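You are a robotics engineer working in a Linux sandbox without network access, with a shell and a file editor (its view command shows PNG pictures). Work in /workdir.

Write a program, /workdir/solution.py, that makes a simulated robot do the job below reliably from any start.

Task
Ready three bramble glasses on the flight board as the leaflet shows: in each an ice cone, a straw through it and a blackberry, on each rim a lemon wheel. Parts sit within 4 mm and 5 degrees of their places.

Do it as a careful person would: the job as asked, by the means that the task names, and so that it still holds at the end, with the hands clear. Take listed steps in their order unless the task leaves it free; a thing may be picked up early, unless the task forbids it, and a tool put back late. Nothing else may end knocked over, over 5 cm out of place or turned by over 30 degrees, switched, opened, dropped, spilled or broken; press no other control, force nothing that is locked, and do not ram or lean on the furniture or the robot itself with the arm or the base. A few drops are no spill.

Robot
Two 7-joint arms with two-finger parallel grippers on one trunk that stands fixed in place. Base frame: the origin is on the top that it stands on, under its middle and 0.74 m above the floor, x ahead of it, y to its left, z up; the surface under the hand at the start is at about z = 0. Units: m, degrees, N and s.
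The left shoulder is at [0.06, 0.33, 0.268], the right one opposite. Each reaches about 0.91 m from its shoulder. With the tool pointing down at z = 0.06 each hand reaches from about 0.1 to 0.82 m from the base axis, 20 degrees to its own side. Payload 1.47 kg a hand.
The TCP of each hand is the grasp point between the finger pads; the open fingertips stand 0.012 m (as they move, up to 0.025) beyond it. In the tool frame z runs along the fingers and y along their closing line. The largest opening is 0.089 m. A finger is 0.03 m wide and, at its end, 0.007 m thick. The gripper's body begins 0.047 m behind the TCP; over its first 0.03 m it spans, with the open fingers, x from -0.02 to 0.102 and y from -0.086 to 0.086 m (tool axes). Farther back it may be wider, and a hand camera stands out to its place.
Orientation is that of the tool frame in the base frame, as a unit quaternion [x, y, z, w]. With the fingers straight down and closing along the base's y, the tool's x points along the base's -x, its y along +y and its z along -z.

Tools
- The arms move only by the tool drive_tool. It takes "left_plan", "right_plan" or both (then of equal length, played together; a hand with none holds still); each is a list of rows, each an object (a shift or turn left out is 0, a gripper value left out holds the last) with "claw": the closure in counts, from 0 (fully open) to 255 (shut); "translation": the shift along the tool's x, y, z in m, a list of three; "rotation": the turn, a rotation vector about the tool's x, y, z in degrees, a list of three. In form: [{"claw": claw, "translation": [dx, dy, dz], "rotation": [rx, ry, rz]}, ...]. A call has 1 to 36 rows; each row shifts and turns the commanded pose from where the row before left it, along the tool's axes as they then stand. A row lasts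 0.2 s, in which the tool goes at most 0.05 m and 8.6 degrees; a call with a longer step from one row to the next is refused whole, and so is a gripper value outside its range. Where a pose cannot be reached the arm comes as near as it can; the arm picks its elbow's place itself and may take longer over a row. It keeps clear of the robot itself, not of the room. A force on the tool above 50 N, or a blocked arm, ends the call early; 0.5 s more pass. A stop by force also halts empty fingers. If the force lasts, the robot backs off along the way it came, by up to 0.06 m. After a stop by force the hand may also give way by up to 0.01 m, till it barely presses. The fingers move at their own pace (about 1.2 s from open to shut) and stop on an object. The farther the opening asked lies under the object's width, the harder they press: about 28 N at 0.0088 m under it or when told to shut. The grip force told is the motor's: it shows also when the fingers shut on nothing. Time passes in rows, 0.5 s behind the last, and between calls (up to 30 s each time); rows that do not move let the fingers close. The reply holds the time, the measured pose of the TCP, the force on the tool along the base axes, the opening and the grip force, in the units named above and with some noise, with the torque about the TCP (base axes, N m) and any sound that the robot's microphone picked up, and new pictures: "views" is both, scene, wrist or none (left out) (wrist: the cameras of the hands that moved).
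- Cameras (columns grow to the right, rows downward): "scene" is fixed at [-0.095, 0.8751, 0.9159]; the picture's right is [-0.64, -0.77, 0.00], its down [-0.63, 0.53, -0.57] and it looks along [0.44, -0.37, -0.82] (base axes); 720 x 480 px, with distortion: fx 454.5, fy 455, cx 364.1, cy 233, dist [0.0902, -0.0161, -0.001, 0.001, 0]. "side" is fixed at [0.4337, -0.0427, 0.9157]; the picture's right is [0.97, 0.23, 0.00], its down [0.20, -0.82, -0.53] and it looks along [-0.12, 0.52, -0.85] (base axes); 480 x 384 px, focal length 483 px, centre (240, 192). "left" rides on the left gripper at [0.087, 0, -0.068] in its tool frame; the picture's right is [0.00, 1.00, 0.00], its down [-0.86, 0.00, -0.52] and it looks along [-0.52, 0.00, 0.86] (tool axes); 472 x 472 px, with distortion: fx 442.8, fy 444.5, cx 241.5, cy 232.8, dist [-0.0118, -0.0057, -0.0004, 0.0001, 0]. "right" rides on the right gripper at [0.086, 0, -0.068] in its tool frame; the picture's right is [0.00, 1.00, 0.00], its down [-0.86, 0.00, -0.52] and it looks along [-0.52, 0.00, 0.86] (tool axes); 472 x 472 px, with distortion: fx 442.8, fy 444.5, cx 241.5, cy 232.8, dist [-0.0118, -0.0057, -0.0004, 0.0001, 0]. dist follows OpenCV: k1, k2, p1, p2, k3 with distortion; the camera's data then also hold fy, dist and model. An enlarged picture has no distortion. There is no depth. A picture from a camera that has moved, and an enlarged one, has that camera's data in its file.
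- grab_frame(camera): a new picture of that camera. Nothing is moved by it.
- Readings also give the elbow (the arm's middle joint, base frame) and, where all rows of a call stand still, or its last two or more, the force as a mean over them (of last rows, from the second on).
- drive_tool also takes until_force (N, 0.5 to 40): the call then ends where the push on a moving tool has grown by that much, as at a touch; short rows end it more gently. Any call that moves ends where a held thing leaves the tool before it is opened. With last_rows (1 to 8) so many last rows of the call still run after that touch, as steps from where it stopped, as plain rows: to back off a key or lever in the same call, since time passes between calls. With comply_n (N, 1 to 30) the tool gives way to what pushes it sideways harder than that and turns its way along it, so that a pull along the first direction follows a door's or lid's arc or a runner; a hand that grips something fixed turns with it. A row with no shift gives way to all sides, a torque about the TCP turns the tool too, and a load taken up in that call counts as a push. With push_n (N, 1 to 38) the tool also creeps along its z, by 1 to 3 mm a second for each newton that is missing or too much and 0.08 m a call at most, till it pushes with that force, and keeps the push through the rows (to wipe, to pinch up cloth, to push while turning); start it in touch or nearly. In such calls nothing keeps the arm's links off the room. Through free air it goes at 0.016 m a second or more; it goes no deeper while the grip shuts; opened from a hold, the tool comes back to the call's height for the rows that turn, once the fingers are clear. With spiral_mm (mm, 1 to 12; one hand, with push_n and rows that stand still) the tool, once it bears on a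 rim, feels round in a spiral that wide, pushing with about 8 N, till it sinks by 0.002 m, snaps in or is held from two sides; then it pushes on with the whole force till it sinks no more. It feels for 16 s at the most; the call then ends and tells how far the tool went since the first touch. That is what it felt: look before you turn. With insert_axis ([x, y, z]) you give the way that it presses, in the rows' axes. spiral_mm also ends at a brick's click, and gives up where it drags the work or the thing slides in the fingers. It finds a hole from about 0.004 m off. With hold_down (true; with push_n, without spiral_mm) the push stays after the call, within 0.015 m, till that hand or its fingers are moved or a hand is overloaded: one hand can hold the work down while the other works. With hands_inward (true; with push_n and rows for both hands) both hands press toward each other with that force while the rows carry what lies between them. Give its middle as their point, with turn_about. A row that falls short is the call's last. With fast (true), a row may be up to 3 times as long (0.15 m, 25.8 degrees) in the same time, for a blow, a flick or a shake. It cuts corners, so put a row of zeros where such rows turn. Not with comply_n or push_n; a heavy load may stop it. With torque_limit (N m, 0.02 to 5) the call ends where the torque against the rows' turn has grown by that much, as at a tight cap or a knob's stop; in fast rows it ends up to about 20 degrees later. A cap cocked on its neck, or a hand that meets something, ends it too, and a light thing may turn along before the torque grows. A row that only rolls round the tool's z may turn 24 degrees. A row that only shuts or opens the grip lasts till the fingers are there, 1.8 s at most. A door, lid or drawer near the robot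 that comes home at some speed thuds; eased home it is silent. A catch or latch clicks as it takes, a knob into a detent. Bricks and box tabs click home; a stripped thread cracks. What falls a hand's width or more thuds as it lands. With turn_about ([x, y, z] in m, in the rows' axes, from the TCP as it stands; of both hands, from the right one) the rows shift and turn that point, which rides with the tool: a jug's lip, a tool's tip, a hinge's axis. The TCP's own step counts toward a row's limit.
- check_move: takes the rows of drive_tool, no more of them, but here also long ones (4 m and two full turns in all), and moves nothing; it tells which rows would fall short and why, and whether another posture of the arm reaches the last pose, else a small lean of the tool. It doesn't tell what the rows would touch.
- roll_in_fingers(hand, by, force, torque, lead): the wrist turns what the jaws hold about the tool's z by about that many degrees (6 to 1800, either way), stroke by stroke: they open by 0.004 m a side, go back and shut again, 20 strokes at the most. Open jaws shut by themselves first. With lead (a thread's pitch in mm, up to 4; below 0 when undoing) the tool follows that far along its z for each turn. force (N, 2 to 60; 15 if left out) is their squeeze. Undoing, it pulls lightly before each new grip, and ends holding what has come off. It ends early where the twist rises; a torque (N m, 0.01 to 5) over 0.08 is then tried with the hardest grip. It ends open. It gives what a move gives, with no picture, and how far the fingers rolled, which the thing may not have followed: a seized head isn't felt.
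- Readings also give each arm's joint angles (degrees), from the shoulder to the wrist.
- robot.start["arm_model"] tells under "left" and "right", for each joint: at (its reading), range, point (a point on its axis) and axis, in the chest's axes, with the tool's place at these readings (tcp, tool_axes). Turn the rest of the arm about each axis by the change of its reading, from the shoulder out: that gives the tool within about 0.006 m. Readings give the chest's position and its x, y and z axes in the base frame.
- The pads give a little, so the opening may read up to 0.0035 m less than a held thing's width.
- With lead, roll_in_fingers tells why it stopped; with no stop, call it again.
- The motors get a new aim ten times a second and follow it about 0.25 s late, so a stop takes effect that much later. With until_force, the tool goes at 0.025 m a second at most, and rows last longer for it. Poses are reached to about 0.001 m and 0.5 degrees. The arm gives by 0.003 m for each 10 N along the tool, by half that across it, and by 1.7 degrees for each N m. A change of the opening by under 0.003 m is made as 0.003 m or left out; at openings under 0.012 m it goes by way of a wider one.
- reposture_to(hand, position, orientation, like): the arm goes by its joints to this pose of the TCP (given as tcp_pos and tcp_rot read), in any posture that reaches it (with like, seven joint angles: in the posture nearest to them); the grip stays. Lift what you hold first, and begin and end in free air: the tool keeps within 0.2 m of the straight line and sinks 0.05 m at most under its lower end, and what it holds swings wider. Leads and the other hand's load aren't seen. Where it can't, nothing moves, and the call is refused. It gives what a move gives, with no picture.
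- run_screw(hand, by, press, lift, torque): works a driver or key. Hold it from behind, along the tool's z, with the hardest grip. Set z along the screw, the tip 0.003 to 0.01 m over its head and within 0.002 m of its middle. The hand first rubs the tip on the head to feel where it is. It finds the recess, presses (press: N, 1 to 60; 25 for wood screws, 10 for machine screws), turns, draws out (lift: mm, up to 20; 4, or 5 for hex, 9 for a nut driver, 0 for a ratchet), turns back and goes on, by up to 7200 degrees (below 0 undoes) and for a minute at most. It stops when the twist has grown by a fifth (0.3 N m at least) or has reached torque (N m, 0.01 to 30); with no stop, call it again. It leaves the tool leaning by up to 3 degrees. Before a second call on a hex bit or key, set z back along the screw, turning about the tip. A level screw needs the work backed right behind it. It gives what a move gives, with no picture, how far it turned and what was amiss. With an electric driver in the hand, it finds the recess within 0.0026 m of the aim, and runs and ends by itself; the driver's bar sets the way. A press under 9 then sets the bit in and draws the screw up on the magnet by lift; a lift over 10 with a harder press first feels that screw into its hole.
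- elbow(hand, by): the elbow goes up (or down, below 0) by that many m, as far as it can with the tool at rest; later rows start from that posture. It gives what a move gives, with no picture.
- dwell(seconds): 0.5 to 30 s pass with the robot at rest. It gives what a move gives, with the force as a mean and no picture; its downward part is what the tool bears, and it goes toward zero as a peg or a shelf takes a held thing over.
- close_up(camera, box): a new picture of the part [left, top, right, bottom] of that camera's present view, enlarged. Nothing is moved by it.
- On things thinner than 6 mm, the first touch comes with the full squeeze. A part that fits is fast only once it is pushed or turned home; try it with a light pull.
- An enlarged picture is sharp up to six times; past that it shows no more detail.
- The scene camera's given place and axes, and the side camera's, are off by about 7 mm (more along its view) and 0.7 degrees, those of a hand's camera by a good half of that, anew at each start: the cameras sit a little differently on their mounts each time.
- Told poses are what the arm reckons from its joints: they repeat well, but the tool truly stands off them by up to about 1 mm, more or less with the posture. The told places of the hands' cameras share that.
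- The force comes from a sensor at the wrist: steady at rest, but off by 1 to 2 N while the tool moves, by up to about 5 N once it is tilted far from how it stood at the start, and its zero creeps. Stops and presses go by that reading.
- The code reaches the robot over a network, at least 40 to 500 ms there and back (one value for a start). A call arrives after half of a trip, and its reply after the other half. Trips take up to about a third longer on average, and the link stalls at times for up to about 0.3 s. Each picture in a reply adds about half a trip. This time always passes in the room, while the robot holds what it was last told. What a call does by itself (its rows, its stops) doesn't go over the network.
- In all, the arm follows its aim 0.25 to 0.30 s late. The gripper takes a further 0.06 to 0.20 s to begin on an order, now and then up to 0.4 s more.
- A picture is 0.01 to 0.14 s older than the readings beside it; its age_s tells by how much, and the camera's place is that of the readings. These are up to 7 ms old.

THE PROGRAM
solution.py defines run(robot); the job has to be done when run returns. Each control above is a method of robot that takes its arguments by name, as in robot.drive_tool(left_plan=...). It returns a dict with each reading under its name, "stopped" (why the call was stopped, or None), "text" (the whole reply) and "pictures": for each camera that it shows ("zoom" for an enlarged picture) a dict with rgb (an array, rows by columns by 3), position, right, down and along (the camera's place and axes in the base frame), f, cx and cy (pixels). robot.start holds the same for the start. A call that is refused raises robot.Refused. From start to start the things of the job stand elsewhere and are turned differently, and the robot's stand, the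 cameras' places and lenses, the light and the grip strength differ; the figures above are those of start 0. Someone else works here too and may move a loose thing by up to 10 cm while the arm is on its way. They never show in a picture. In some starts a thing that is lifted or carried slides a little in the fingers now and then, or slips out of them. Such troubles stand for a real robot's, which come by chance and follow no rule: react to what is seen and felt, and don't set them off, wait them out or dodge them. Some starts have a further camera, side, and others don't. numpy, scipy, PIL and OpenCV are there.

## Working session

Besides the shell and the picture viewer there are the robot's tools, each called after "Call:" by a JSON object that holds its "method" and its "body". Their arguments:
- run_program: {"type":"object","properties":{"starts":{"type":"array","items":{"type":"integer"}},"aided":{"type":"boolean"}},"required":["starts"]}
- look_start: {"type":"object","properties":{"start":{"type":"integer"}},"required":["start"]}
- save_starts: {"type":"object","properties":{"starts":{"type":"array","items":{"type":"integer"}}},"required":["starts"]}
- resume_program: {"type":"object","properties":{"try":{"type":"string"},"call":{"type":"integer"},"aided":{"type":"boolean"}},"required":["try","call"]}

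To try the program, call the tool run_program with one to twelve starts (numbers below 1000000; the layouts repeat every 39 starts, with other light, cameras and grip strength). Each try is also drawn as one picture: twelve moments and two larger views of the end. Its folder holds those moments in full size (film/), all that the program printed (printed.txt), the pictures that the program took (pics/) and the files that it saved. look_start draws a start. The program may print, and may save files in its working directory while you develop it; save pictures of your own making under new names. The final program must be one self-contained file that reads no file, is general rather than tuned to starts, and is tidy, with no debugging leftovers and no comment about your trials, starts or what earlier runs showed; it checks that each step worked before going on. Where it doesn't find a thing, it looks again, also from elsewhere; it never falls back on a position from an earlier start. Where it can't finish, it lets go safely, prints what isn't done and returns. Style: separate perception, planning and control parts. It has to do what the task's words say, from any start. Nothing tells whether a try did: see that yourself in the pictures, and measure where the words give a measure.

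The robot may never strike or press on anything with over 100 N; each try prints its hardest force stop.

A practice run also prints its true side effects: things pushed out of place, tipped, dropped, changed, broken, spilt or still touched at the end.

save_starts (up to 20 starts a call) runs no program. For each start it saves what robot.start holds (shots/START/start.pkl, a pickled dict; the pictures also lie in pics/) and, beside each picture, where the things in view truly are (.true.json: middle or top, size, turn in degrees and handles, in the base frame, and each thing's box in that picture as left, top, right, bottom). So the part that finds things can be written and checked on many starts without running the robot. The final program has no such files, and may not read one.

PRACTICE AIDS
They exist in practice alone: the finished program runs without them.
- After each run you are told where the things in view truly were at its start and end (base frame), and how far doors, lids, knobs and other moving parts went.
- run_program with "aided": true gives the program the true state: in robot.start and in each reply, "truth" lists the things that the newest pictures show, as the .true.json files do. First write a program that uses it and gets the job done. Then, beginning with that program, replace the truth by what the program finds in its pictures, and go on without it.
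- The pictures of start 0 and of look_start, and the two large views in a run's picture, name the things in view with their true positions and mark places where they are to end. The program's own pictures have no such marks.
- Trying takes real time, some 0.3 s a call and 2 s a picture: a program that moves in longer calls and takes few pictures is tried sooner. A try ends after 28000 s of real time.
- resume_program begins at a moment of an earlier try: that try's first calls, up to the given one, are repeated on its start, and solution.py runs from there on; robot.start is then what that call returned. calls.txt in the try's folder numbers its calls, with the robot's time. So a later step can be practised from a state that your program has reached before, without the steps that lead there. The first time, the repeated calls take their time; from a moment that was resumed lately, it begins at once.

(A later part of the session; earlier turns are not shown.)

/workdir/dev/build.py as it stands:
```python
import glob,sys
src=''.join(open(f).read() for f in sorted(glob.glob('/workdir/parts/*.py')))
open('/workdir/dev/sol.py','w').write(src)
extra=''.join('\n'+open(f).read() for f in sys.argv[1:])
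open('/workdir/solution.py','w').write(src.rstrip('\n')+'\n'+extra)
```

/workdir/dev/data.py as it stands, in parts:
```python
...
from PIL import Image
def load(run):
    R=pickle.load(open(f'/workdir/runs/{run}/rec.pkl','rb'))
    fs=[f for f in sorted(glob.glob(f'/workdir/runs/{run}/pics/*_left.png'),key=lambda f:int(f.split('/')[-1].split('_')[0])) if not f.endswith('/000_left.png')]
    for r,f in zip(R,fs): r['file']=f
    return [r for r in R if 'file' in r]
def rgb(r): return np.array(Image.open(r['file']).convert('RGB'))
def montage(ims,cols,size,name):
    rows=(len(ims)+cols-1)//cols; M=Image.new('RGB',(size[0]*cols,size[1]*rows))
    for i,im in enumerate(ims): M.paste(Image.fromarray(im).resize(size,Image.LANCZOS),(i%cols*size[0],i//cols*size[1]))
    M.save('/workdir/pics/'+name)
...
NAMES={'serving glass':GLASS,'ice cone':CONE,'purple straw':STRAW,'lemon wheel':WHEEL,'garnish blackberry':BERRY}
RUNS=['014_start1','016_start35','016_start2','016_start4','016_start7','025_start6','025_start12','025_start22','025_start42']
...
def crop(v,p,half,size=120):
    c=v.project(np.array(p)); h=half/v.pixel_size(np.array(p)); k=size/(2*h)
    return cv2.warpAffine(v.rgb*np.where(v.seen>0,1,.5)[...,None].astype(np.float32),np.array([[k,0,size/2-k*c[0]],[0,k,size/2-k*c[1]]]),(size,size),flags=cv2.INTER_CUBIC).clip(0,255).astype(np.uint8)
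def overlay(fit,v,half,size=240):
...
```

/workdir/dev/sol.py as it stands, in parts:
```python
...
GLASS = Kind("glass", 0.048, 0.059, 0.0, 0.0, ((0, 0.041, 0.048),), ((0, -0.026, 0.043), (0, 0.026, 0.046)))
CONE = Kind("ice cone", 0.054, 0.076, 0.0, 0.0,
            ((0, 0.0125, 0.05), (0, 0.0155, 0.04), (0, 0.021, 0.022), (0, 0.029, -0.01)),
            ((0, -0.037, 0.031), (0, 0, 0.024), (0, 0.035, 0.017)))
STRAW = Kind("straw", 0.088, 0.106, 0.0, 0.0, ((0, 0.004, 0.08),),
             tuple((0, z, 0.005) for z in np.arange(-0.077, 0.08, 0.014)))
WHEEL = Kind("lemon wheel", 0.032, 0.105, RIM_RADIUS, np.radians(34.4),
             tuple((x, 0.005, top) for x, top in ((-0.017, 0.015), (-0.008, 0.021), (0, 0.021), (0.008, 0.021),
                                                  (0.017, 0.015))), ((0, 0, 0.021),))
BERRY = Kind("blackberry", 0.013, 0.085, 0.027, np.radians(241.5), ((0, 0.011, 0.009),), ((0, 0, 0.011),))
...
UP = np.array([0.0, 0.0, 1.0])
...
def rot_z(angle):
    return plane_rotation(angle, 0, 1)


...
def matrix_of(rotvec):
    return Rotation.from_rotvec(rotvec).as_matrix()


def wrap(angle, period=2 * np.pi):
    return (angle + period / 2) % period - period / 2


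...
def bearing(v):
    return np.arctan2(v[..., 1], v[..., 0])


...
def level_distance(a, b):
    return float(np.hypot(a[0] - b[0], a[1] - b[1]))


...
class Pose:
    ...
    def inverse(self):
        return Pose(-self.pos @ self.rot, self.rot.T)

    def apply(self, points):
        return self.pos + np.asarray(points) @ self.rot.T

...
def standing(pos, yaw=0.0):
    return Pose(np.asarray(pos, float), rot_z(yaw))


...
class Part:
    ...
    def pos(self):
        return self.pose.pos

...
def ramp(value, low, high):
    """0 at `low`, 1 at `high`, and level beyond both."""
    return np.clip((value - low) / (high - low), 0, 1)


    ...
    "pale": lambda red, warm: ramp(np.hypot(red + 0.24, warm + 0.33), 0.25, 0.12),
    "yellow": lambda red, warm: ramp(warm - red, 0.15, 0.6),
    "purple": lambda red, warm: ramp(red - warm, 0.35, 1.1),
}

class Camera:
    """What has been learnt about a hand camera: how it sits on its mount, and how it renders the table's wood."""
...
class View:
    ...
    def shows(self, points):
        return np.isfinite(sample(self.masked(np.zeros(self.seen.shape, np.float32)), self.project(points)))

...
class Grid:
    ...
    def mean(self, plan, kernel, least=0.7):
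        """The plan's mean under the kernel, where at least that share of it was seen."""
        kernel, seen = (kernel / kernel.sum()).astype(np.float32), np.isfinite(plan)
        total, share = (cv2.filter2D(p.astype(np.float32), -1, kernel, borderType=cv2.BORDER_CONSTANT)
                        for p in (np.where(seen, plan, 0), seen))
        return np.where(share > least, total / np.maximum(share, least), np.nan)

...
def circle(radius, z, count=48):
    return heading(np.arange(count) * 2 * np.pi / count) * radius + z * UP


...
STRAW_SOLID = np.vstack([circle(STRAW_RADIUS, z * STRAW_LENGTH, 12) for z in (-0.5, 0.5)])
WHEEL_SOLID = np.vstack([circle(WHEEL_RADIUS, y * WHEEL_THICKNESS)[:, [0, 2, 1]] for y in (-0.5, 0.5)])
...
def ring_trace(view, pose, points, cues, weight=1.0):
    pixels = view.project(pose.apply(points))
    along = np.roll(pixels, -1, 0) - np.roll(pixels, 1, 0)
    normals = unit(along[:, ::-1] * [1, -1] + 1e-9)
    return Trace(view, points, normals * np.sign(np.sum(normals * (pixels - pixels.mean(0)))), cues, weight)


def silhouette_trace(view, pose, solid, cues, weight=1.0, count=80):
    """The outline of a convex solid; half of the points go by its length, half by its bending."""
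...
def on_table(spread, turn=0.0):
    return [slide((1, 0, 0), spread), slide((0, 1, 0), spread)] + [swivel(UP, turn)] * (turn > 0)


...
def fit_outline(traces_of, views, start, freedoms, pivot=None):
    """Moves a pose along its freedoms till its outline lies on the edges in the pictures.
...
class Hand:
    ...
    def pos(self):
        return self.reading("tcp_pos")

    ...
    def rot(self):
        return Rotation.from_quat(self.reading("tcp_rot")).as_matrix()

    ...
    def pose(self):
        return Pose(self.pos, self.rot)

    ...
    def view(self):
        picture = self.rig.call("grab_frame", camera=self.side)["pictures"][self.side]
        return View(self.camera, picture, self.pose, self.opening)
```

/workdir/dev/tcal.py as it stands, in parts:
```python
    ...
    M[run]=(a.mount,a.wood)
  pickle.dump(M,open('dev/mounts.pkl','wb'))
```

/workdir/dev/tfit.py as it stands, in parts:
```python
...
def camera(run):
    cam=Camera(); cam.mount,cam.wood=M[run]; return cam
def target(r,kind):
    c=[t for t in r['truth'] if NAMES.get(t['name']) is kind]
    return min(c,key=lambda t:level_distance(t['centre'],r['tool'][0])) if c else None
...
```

View /workdir/pics/m2.png

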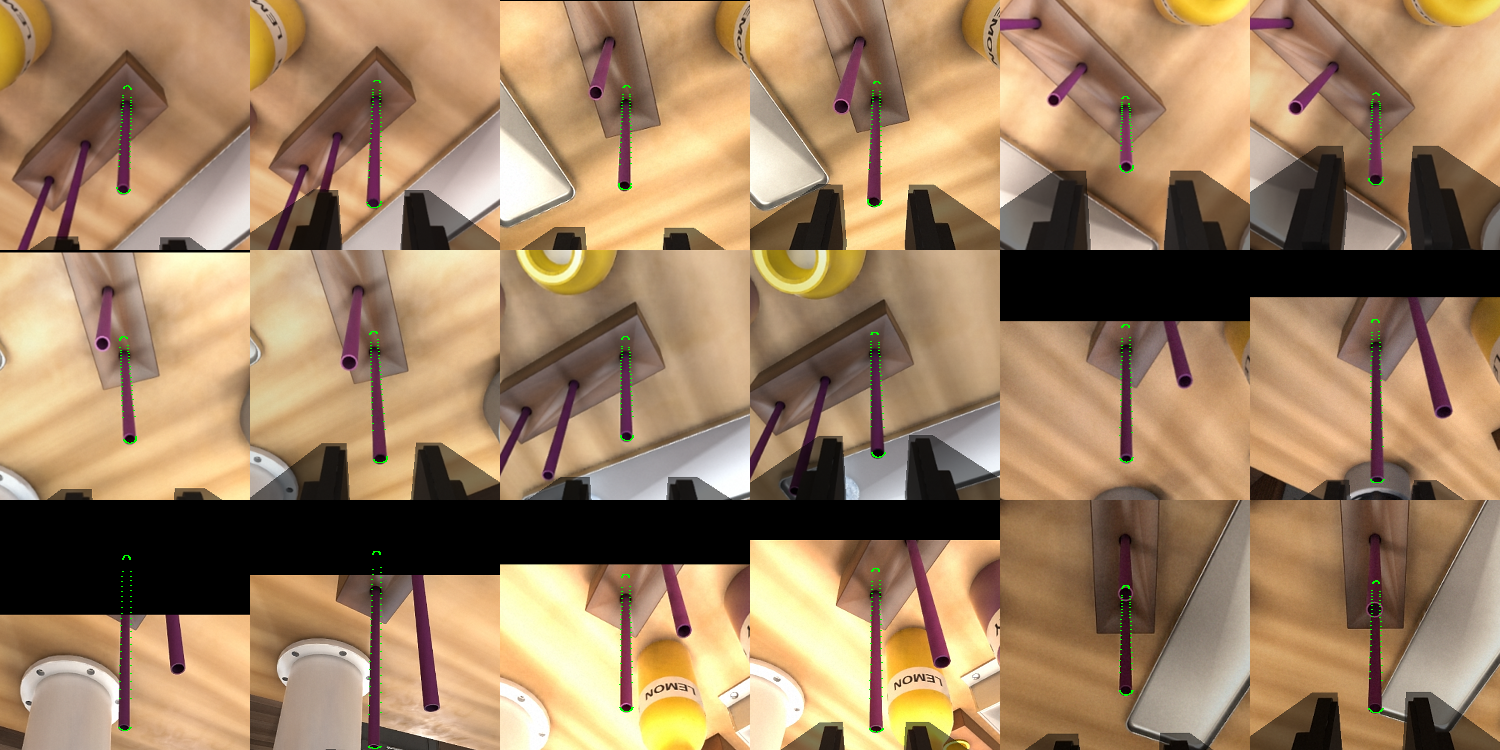

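```bash
cd /workdir && cat > dev/t.py <<'E'
import sys; sys.path.insert(0,'dev')
from tfit import *
ims=[]
for run in ['014_start1','016_start4','025_start22']:
    R=load(run); cam=camera(run)
    for tag in ('near','gripped','lifted','arrived','poised','placed'):
        r=[r for r in R if r['tag']=='purple straw '+tag][-1 if run!='025_start22' else 0]
        ims.append(rgb(r))
montage(ims,6,(260,260),'m1.png')
E
python3 dev/t.py
```

```text
Traceback (most recent call last):
  File "/workdir/dev/t.py", line 7, in <module>
    r=[r for r in R if r['tag']=='purple straw '+tag][-1 if run!='025_start22' else 0]
      ~~~~~~~~~~~~~~~~~~~~~~~~~~~~~~~~~~~~~~~~~~~~~~~^^^^^^^^^^^^^^^^^^^^^^^^^^^^^^^^^
IndexError: list index out of range
```

View /workdir/pics/m1.png

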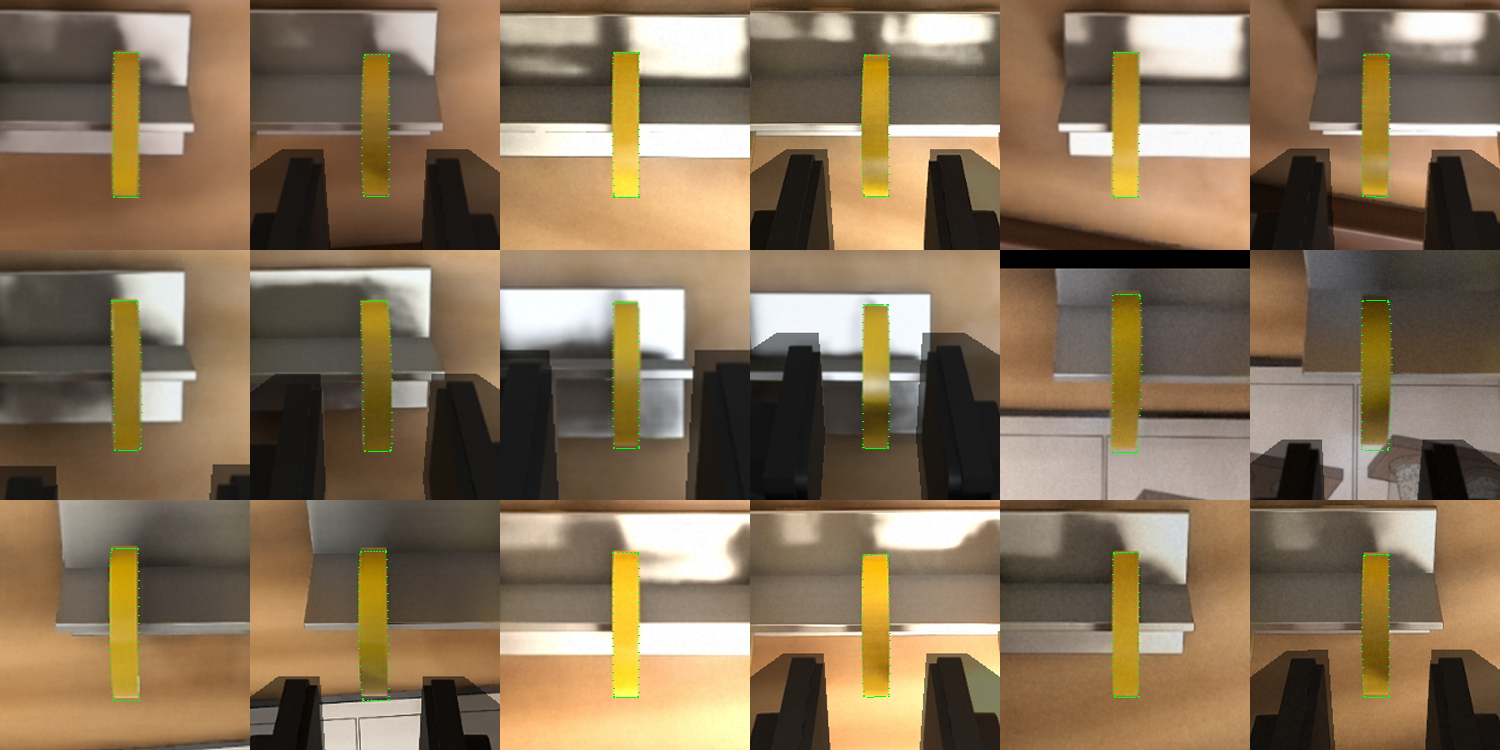

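```bash
cd /workdir && sed -i "s/'purple straw '/'straw '/" dev/t.py && python3 dev/t.py
```

```text
(no output)
```

View /workdir/pics/m1.png

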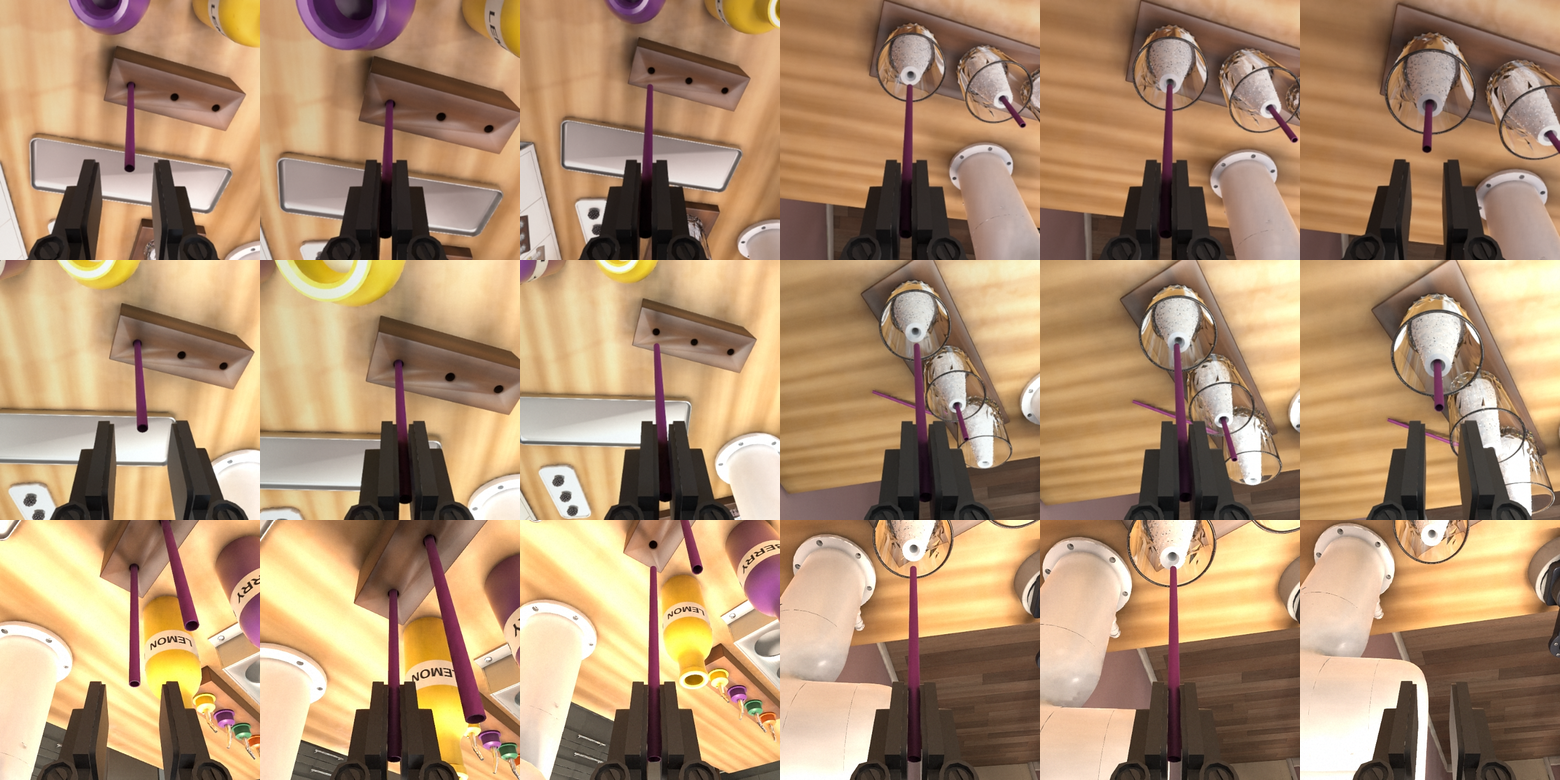

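```bash
cd /workdir && for d in runs/01[3-9]_* runs/02*; do [ -f $d/log.txt ] && { echo "== $d"; grep -E "LOST|MOVED|FALLEN|SHIFT|thud" $d/log.txt | cut -c1-170 | head -12; }; done 2>/dev/null | grep -B1 -v "^==" | grep -v "^--" | head -90
```

```text
== runs/014_start1
  LOST blackberry reposture_to was refused: it found no way there; nothing moved rise 0.09 call 474
   !! 476 655.8 drive_tool None ['heard: thud'] [0.4104 0.3055 0.1233]
  LOST blackberry reposture_to was refused: it found no way there; nothing moved rise 0.09 call 498
   !! 500 686.6 drive_tool None ['heard: thud'] [0.4099 0.3045 0.1237]
  FALLEN blackberry {'name': 'garnish blackberry', 'centre': [0.491, 0.246, 0.01], 'size': [0.022, 0.019, 0.018], 'yaw': 71.0, 'tilt': 111, 'foot_top_z': [-0.007, 0.027]}
  LOST blackberry reposture_to was refused: it found no way there; nothing moved rise 0.22 call 534
  FALLEN blackberry {'name': 'garnish blackberry', 'centre': [0.491, 0.246, 0.01], 'size': [0.022, 0.019, 0.018], 'yaw': 71.0, 'tilt': 111, 'foot_top_z': [-0.007, 0.027]}
   blackberry arrived SHIFT [0.3 0.4 1.9] tilt 1 dyaw 0.2 open 0.0195 4.4 call 573
== runs/014_start35
  LOST glass reposture_to was refused: it found no way there; nothing moved rise 0.316 call 58
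   !! 60 68.1 drive_tool None ['heard: thud'] [0.5003 0.3648 0.4016]
  FALLEN glass {'name': 'serving glass', 'centre': [0.459, 0.26, 0.039], 'size': [0.082, 0.082, 0.096], 'yaw': -21.0, 'tilt': 87, 'foot_top_z': [-0.011, 0.088]} call 72
  LOST ice cone reposture_to was refused: it found no way there; nothing moved rise 0.336 call 165
   !! 167 170.0 drive_tool None ['heard: thud'] [ 0.353  -0.1141  0.4421]
  FALLEN ice cone {'name': 'ice cone', 'centre': [0.458, -0.241, 0.02], 'size': [0.058, 0.058, 0.1], 'yaw': -175.0, 'tilt': 100, 'foot_top_z': [-0.024, 0.064]} call 179
  MOVED straw hover [ 0.252 -0.194  0.088] -> [ 0.253 -0.2    0.088] tilt 0 call 256
  MOVED straw hover [ 0.295 -0.206  0.088] -> [ 0.293 -0.22   0.088] tilt 0 call 293
  MOVED straw hover [ 0.339 -0.218  0.088] -> [ 0.332 -0.244  0.088] tilt 4 call 337
   straw lifted SHIFT [ 0.7 -0.7 -0.1] tilt 3 dyaw 0 open 0.0054 5.2 call 357
   straw arrived SHIFT [-0.7  0.6  0.2] tilt 3 dyaw 0 open 0.0054 5.6 call 360
   straw poised SHIFT [-0.7  0.1 -0. ] tilt 3 dyaw 0 open 0.0054 5.4 call 364
== runs/016_start2
  LOST blackberry the left hand was stopped: stopped in row 3 (left hand): the held thing left the tool; the commanded pose is now the measured one rise 0.038 call 505
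== runs/016_start35
   glass arrived SHIFT [-18.5   0.2  -2.5] tilt 23 dyaw 0 open 0.0813 28.0 call 65
   glass poised SHIFT [ 0.2  0.9 -0.2] tilt 23 dyaw 0 open 0.0813 27.2 call 69
== runs/016_start4
   glass arrived SHIFT [-11.6   1.4  -1.3] tilt 15 dyaw 0 open 0.0803 28.1 call 60
   glass poised SHIFT [-0.4 -0.3 -0. ] tilt 14 dyaw 0 open 0.0803 28.6 call 64
   ice cone poised SHIFT [-1.6  1.   0.7] tilt 3 dyaw 0 open 0.0295 28.2 call 168
   ice cone poised SHIFT [-0.3 -0.5  4.3] tilt 0 dyaw 0 open 0.0266 27.9 call 236
   straw arrived SHIFT [-1.  -0.8  1.5] tilt 0 dyaw 0 open 0.0032 25.7 call 268
   lemon wheel arrived SHIFT [-1.6  0.5  5. ] tilt 0 dyaw 0.1 open 0.004 20.9 call 376
  LOST blackberry the left hand was stopped: stopped in row 6 (left hand): the held thing left the tool; the commanded pose is now the measured one rise 0.081 call 520
  FALLEN blackberry {'name': 'garnish blackberry', 'centre': [0.426, 0.433, 0.014], 'size': [0.022, 0.019, 0.018], 'yaw': -105.0, 'tilt': 135, 'foot_top_z': [0.0, 0.028]}
== runs/016_start7
   glass arrived SHIFT [-20.1  -1.1  -5.2] tilt 28 dyaw 0 open 0.0799 26.8 call 62
   glass poised SHIFT [-0.9 -0.5  1. ] tilt 28 dyaw 0 open 0.0799 27.1 call 66
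   ice cone arrived SHIFT [-1.  -1.  -1.4] tilt 0 dyaw 0 open 0.0292 28.7 call 204
   ice cone poised SHIFT [0.2 1.  1.6] tilt 0 dyaw 0 open 0.0292 28.0 call 208
== runs/025_start12
   straw lifted SHIFT [ 3.2  0.1 -2. ] tilt 4 dyaw 0 open 0.0058 4.9 call 284
   straw arrived SHIFT [ 0.9 -0.5 -0.2] tilt 4 dyaw 0 open 0.0058 5.4 call 289
   straw poised SHIFT [-0.8  0.7  0.4] tilt 4 dyaw 0 open 0.0058 5.6 call 293
   straw lifted SHIFT [ 2.7 -0.6  0.5] tilt 1 dyaw 0 open 0.0061 5.3 call 343
  LOST lemon wheel reposture_to was refused: it found no way there; nothing moved rise 0.135 call 463
  MOVED lemon wheel hover [0.475 0.189 0.032] -> [0.14  0.242 0.105] tilt 3 call 477
   lemon wheel lifted SHIFT [ 0.  -0.6  0.1] tilt 3 dyaw 0.0 open 0.0068 4.1 call 511
  LOST lemon wheel reposture_to was refused: it found no way there; nothing moved rise 0.067 call 513
== runs/025_start22
   straw lifted SHIFT [ 2.8  0.5 -0.5] tilt 3 dyaw 0 open 0.006 5.1 call 285
   straw arrived SHIFT [-0.4 -0.6 -0.2] tilt 3 dyaw 0 open 0.006 4.5 call 290
   straw poised SHIFT [-0.9 -0.3 -0.2] tilt 4 dyaw 0 open 0.006 4.3 call 294
   straw lifted SHIFT [ 3.6 -0.7  0.5] tilt 2 dyaw 0 open 0.0056 4.6 call 344
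   straw arrived SHIFT [-0.2  0.7  0.1] tilt 2 dyaw 0 open 0.0056 5.0 call 349
   straw poised SHIFT [0.2 0.7 0.4] tilt 2 dyaw 0 open 0.0056 4.8 call 353
   straw lifted SHIFT [ 3.4 -0.2  0.3] tilt 3 dyaw 0 open 0.006 5.5 call 401
   straw arrived SHIFT [ 0.5 -0.1  1. ] tilt 2 dyaw 0 open 0.006 5.0 call 404
   straw poised SHIFT [ 0.1  0.  -0.7] tilt 3 dyaw 0 open 0.006 4.8 call 408
  LOST blackberry reposture_to was refused: it found no way there; nothing moved rise 0.164 call 582
  MOVED blackberry hover [0.373 0.029 0.013] -> [0.161 0.155 0.027] tilt 0 call 596
== runs/025_start42
   ice cone arrived SHIFT [-0.1 -0.7  4.7] tilt 1 dyaw 0 open 0.0272 21.1 call 161
   straw lifted SHIFT [-3.7 -1.   0.6] tilt 3 dyaw 0 open 0.0061 4.0 call 282
   straw arrived SHIFT [-0.3 -0.1 -0. ] tilt 3 dyaw 0 open 0.0061 3.9 call 286
   straw poised SHIFT [-0.4 -0.3 -0.3] tilt 2 dyaw 0 open 0.0061 4.0 call 290
   straw lifted SHIFT [-3.   0.6 -0.6] tilt 2 dyaw 0 open 0.0061 3.4 call 341
   straw arrived SHIFT [-0.7  0.4  0.7] tilt 2 dyaw 0 open 0.0061 3.5 call 344
   straw poised SHIFT [ 1.1 -0.5  0.3] tilt 2 dyaw 0 open 0.0061 3.3 call 348
   !! 355 387.1 drive_tool None ['heard: thud'] [0.2679 0.2236 0.3397]
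  LOST straw the left hand was stopped: stopped in row 6 (left hand): the held thing left the tool; the commanded pose is now the measured one rise 0.079 call 396
   straw lifted SHIFT [ 2.4  1.2 -0.3] tilt 3 dyaw 0 open 0.0055 3.5 call 442
   straw arrived SHIFT [ 0.7 -0.3  1.4] tilt 3 dyaw 0 open 0.0055 3.9 call 445
   straw poised SHIFT [ 0.3 -0.2 -0.3] tilt 3 dyaw 0 open 0.0055 3.8 call 449
== runs/025_start6
   ice cone arrived SHIFT [-0.2  0.6  2.6] tilt 0 dyaw 0 open 0.0291 27.8 call 197
   straw lifted SHIFT [-2.8 -1.   0.8] tilt 1 dyaw 0 open 0.0056 5.5 call 285
   straw lifted SHIFT [ 3.2  0.6 -0.2] tilt 3 dyaw 0 open 0.0056 5.2 call 344
   straw arrived SHIFT [-1.  -0.6 -0.2] tilt 2 dyaw 0 open 0.0056 4.5 call 347
   straw poised SHIFT [1.  0.2 0.2] tilt 2 dyaw 0 open 0.0056 4.9 call 351
   straw lifted SHIFT [-1.7 -0.8 -0.3] tilt 2 dyaw 0 open 0.0056 5.1 call 401
   straw arrived SHIFT [-0.7  0.1  0.8] tilt 2 dyaw 0 open 0.0056 4.9 call 405
   straw poised SHIFT [-0.2 -0.7 -0.2] tilt 2 dyaw 0 open 0.0056 5.2 call 409
   !! 517 538.4 drive_tool stopped in row 12 (left hand): the force on the tool changed by as much as was asked; the commanded pose now lies on the row's line, as far alo
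  LOST blackberry the left hand does not reach its aim rise 0.124 call 600
  FALLEN blackberry {'name': 'garnish blackberry', 'centre': [0.076, 0.464, 0.077], 'size': [0.022, 0.019, 0.018], 'yaw': 41.0, 'tilt': 74, 'foot_top_z': [0.063, 0.091]} 
```

```bash
cd /workdir && cat > dev/t.py <<'E'
import sys; sys.path.insert(0,'dev')
from tfit import *
ims=[]
for run,k in [('016_start4',2),('016_start7',2),('025_start12',1),('025_start22',0)]:
    R=load(run); cam=camera(run)
    for tag in ('hover','near','gripped','lifted','poised','placed'):
        rs=[r for r in R if r['tag']=='lemon wheel '+tag]; r=rs[min(k,len(rs)-1)]; v=view(r,cam); t=target(r,WHEEL)
        ims.append(crop(v,t['centre'],.04,250) if t else rgb(r))
montage(ims,6,(250,250),'m1.png')
E
python3 dev/t.py
```

```text
Traceback (most recent call last):
  File "/workdir/dev/t.py", line 7, in <module>
    rs=[r for r in R if r['tag']=='lemon wheel '+tag]; r=rs[min(k,len(rs)-1)]; v=view(r,cam); t=target(r,WHEEL)
                                                         ~~^^^^^^^^^^^^^^^^^^
IndexError: list index out of range
```

View /workdir/pics/m1.png

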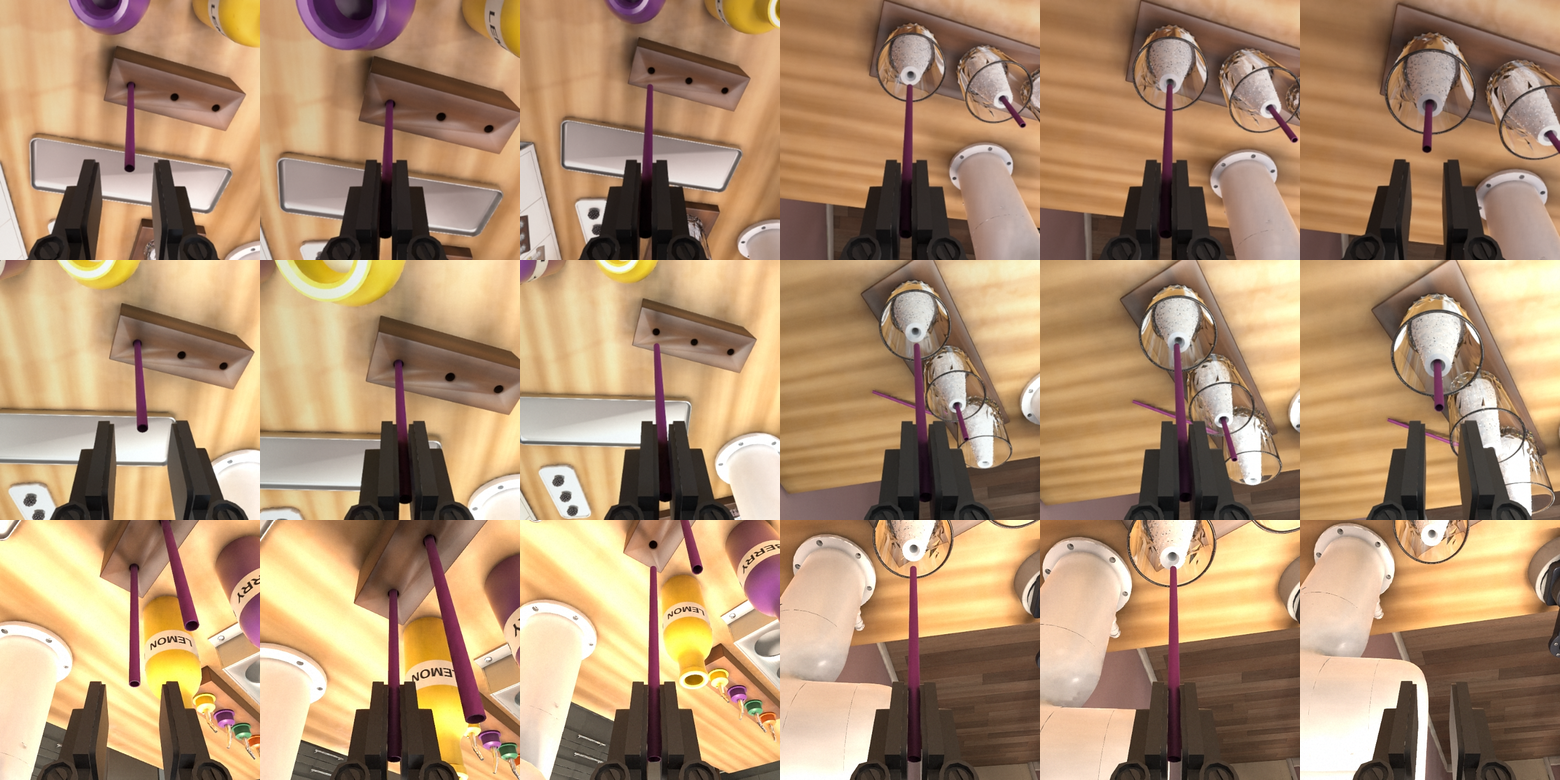

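```bash
cd /workdir && sed -i 's|^def load(run):|import os\nif os.path.exists("/workdir/pics/m1.png"): os.remove("/workdir/pics/m1.png")\ndef load(run):|' dev/data.py && cat > dev/t.py <<'E'
import sys; sys.path.insert(0,'dev')
from tfit import *
ims=[]
for run,k in [('016_start4',2),('016_start7',2),('025_start12',1),('025_start22',0)]:
    R=load(run); cam=camera(run)
    for tag in ('hover','near','gripped','lifted','poised','placed'):
        rs=[r for r in R if r['tag']=='lemon wheel '+tag] or R; r=rs[min(k,len(rs)-1)]; v=view(r,cam); t=target(r,WHEEL)
        ims.append(crop(v,t['centre'],.04,230) if t else rgb(r))
montage(ims,6,(230,230),'m1.png')
E
python3 dev/t.py
```

```text
(no output)
```

View /workdir/pics/m1.png

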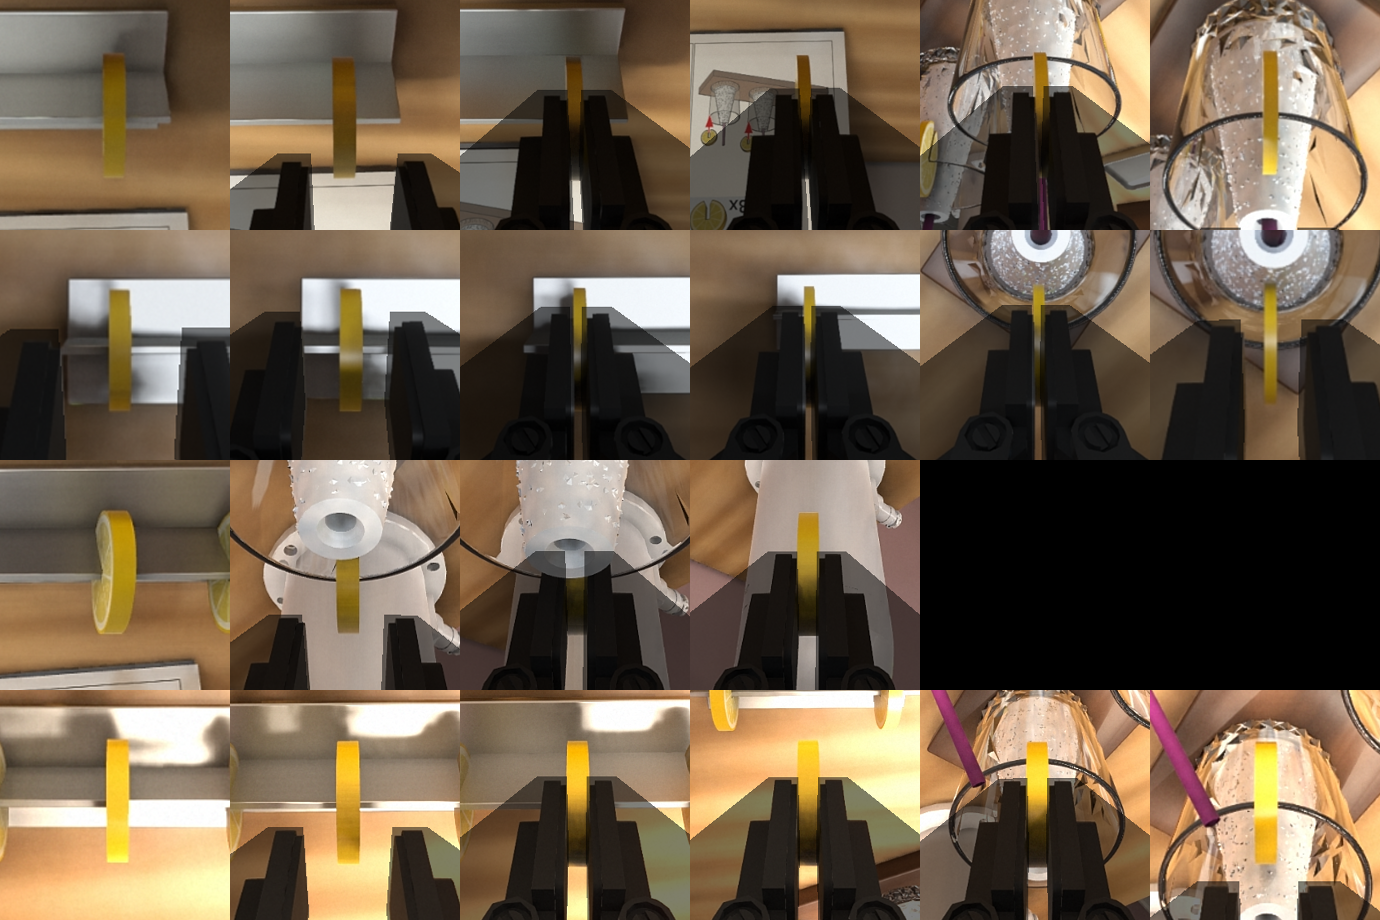

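```bash
cd /workdir && python3 - <<'E'
import re
s=open('parts/20_view.py').read()
s=s.replace('''    "yellow": lambda red, warm: ramp(warm - red, 0.15, 0.6),
''','''    "yellow": lambda red, warm: ramp(warm - red, 0.15, 0.6),
    "golden": lambda red, warm: ramp(warm + red / 4, -0.2, 1.3) * 1.5,
''')
open('parts/20_view.py','w').write(s)
E
python3 dev/build.py; cat > dev/tfit.py <<'E'
import sys,time; sys.path.insert(0,'dev')
from data import *
import sol
M=pickle.load(open('dev/mounts.pkl','rb')); TM=pickle.load(open('dev/true_mounts.pkl','rb'))
def camera(run):
    cam=Camera(); cam.mount,cam.wood=M[run]; return cam
def target(r,kind):
    c=[t for t in r['truth'] if NAMES.get(t['name']) is kind]
    return min(c,key=lambda t:level_distance(t['centre'],r['tool'][0])) if c else None
def fix(run,p):
    x=TM[run,'base']; return Pose(x[6:9],matrix_of(x[9:12])).inverse().apply(np.array(p,float))
def cases(kind,tags):
    out=[]
    for run in RUNS:
        cam=camera(run); cam.mount=TM[run,'base'][:6]
        for r in load(run):
            if r['tag'] in [kind.name+' '+t for t in tags] and target(r,kind):
                t=target(r,kind); out.append((run,view(r,cam),standing(fix(run,t['centre']),np.radians(t['yaw'])),t))
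    return out
def report(name,rows,worst=4):
    E=np.array([r[0] for r in rows]); q=np.array([r[1] for r in rows]); n=np.linalg.norm(E[:,:3],axis=1)
    print('%-22s n%d mean'%(name,len(E)),E.mean(0),'sd',E.std(0),'q',np.percentile(q,[0,10,50]),'worst',' '.join('%d:%.1f'%(i,n[i]) for i in np.argsort(-n)[:worst]))
    return np.argsort(-n)
def stock(kind,C,traces,extra=lambda p:[]):
    rng=np.random.default_rng(0); rows=[]; F=[]
    for run,v,true,t in C:
        turn=.1*(kind in(WHEEL,BERRY)); start=standing(true.pos+np.r_[rng.normal(0,.002,2),0],true.yaw+rng.normal(0,turn+1e-9))
        f=fit_outline(traces,[v],start,on_table(.003,turn)+extra(start)); b=bearing(v.tool.rot[:,1])-np.pi/2
        rows.append((np.r_[(f.pose.pos-true.pos)@rot_z(b)*1000,np.degrees(wrap(f.pose.yaw-true.yaw,np.pi))*(turn>0)],f.quality)); F.append(f)
    return rows,F
E
cat > dev/t.py <<'E'
import sys; sys.path.insert(0,'dev')
from tfit import *
C=[c for c in cases(WHEEL,('hover','near')) if c[2].pos[2]<.05]
for cues in [(("yellow",1,0),),(("golden",1,0),),(("golden",1,0),("light",0,0)),(("golden",1,0),("yellow",1,0),("light",0,0))]:
    report(' '.join(c[0] for c in cues),stock(WHEEL,C,lambda v,p:[silhouette_trace(v,p,WHEEL_SOLID,cues)])[0])
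C=[c for c in cases(BERRY,('hover','near')) if c[3]['tilt']<5 and c[2].pos[2]<.02]
rows,F=stock(BERRY,C,berry_traces); o=report('berry',rows)
ims=[overlay(F[i],C[i][1],.018,200) for i in list(o[:4])+list(o[-2:])]
C=[c for c in cases(CONE,('hover','near'))]; report('cone',stock(CONE,C,cone_traces)[0])
C=[c for c in cases(GLASS,('hover','near'))]; rows,F=stock(GLASS,C,glass_traces); o=report('glass',rows)
C=[c for c in cases(STRAW,('hover','near')) if c[3]['tilt']<1 and c[1].shows(c[2].pos+UP*.08)]
for r in (.0020,.0023,.0026):
    tr=lambda v,p:[silhouette_trace(v,p,STRAW_SOLID,(("purple",1,0),)),ring_trace(v,p,circle(r,.08,24),(("light",-1,0),),.5)]
    rows,F=stock(STRAW,C,tr); o=report('straw %g'%r,rows)
    if r==.0023: 
        for i in list(o[:4])+list(o[-2:]):
            f=F[i]; f.matches=f.matches[1:]; ims.append(overlay(f,C[i][1],.012,200))
montage(ims,6,(200,200),'m1.png')
E
python3 dev/t.py
```

```text
yellow                 n49 mean [ 0.19 -0.06  0.    0.28] sd [0.98 0.48 0.   0.88] q [0.36 0.52 0.7 ] worst 29:5.0 21:3.0 34:1.8 33:1.5
golden                 n49 mean [ 0.61 -0.11  0.    0.24] sd [0.74 0.42 0.   0.48] q [0.43 0.5  0.6 ] worst 29:3.1 21:3.0 20:1.8 33:1.8
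golden light           n49 mean [ 0.08 -0.14  0.    0.22] sd [0.89 0.41 0.   0.37] q [0.48 0.52 0.59] worst 22:3.6 21:1.8 36:1.7 20:1.7
golden yellow light    n49 mean [ 0.36 -0.11  0.    0.17] sd [0.91 0.4  0.   0.37] q [0.45 0.51 0.62] worst 29:4.3 21:3.0 20:1.8 36:1.5
berry                  n54 mean [-0.92  0.29  0.    4.56] sd [0.68 0.75 0.   8.2 ] q [0.49 0.71 0.77] worst 18:3.6 19:3.2 38:2.7 45:2.3
cone                   n50 mean [-0.03  0.09  0.    0.  ] sd [0.25 0.28 0.   0.  ] q [0.42 0.51 0.57] worst 27:0.8 21:0.7 28:0.6 41:0.6
glass                  n54 mean [-0.    0.04  0.    0.  ] sd [0.28 0.34 0.   0.  ] q [0.45 0.66 0.77] worst 27:0.9 46:0.8 31:0.7 7:0.7
straw 0.002            n56 mean [0.02 0.03 0.   0.  ] sd [1.28 0.43 0.   0.  ] q [0.36 0.61 0.65] worst 46:7.1 4:4.7 55:1.7 51:1.4
straw 0.0023           n56 mean [0.09 0.01 0.   0.  ] sd [1.05 0.45 0.   0.  ] q [0.36 0.6  0.65] worst 46:7.1 35:1.5 55:1.1 24:1.0
straw 0.0026           n56 mean [-0.03 -0.    0.    0.  ] sd [1.47 0.46 0.   0.  ] q [0.43 0.57 0.65] worst 46:10.4 35:1.4 55:1.1 54:1.0
```

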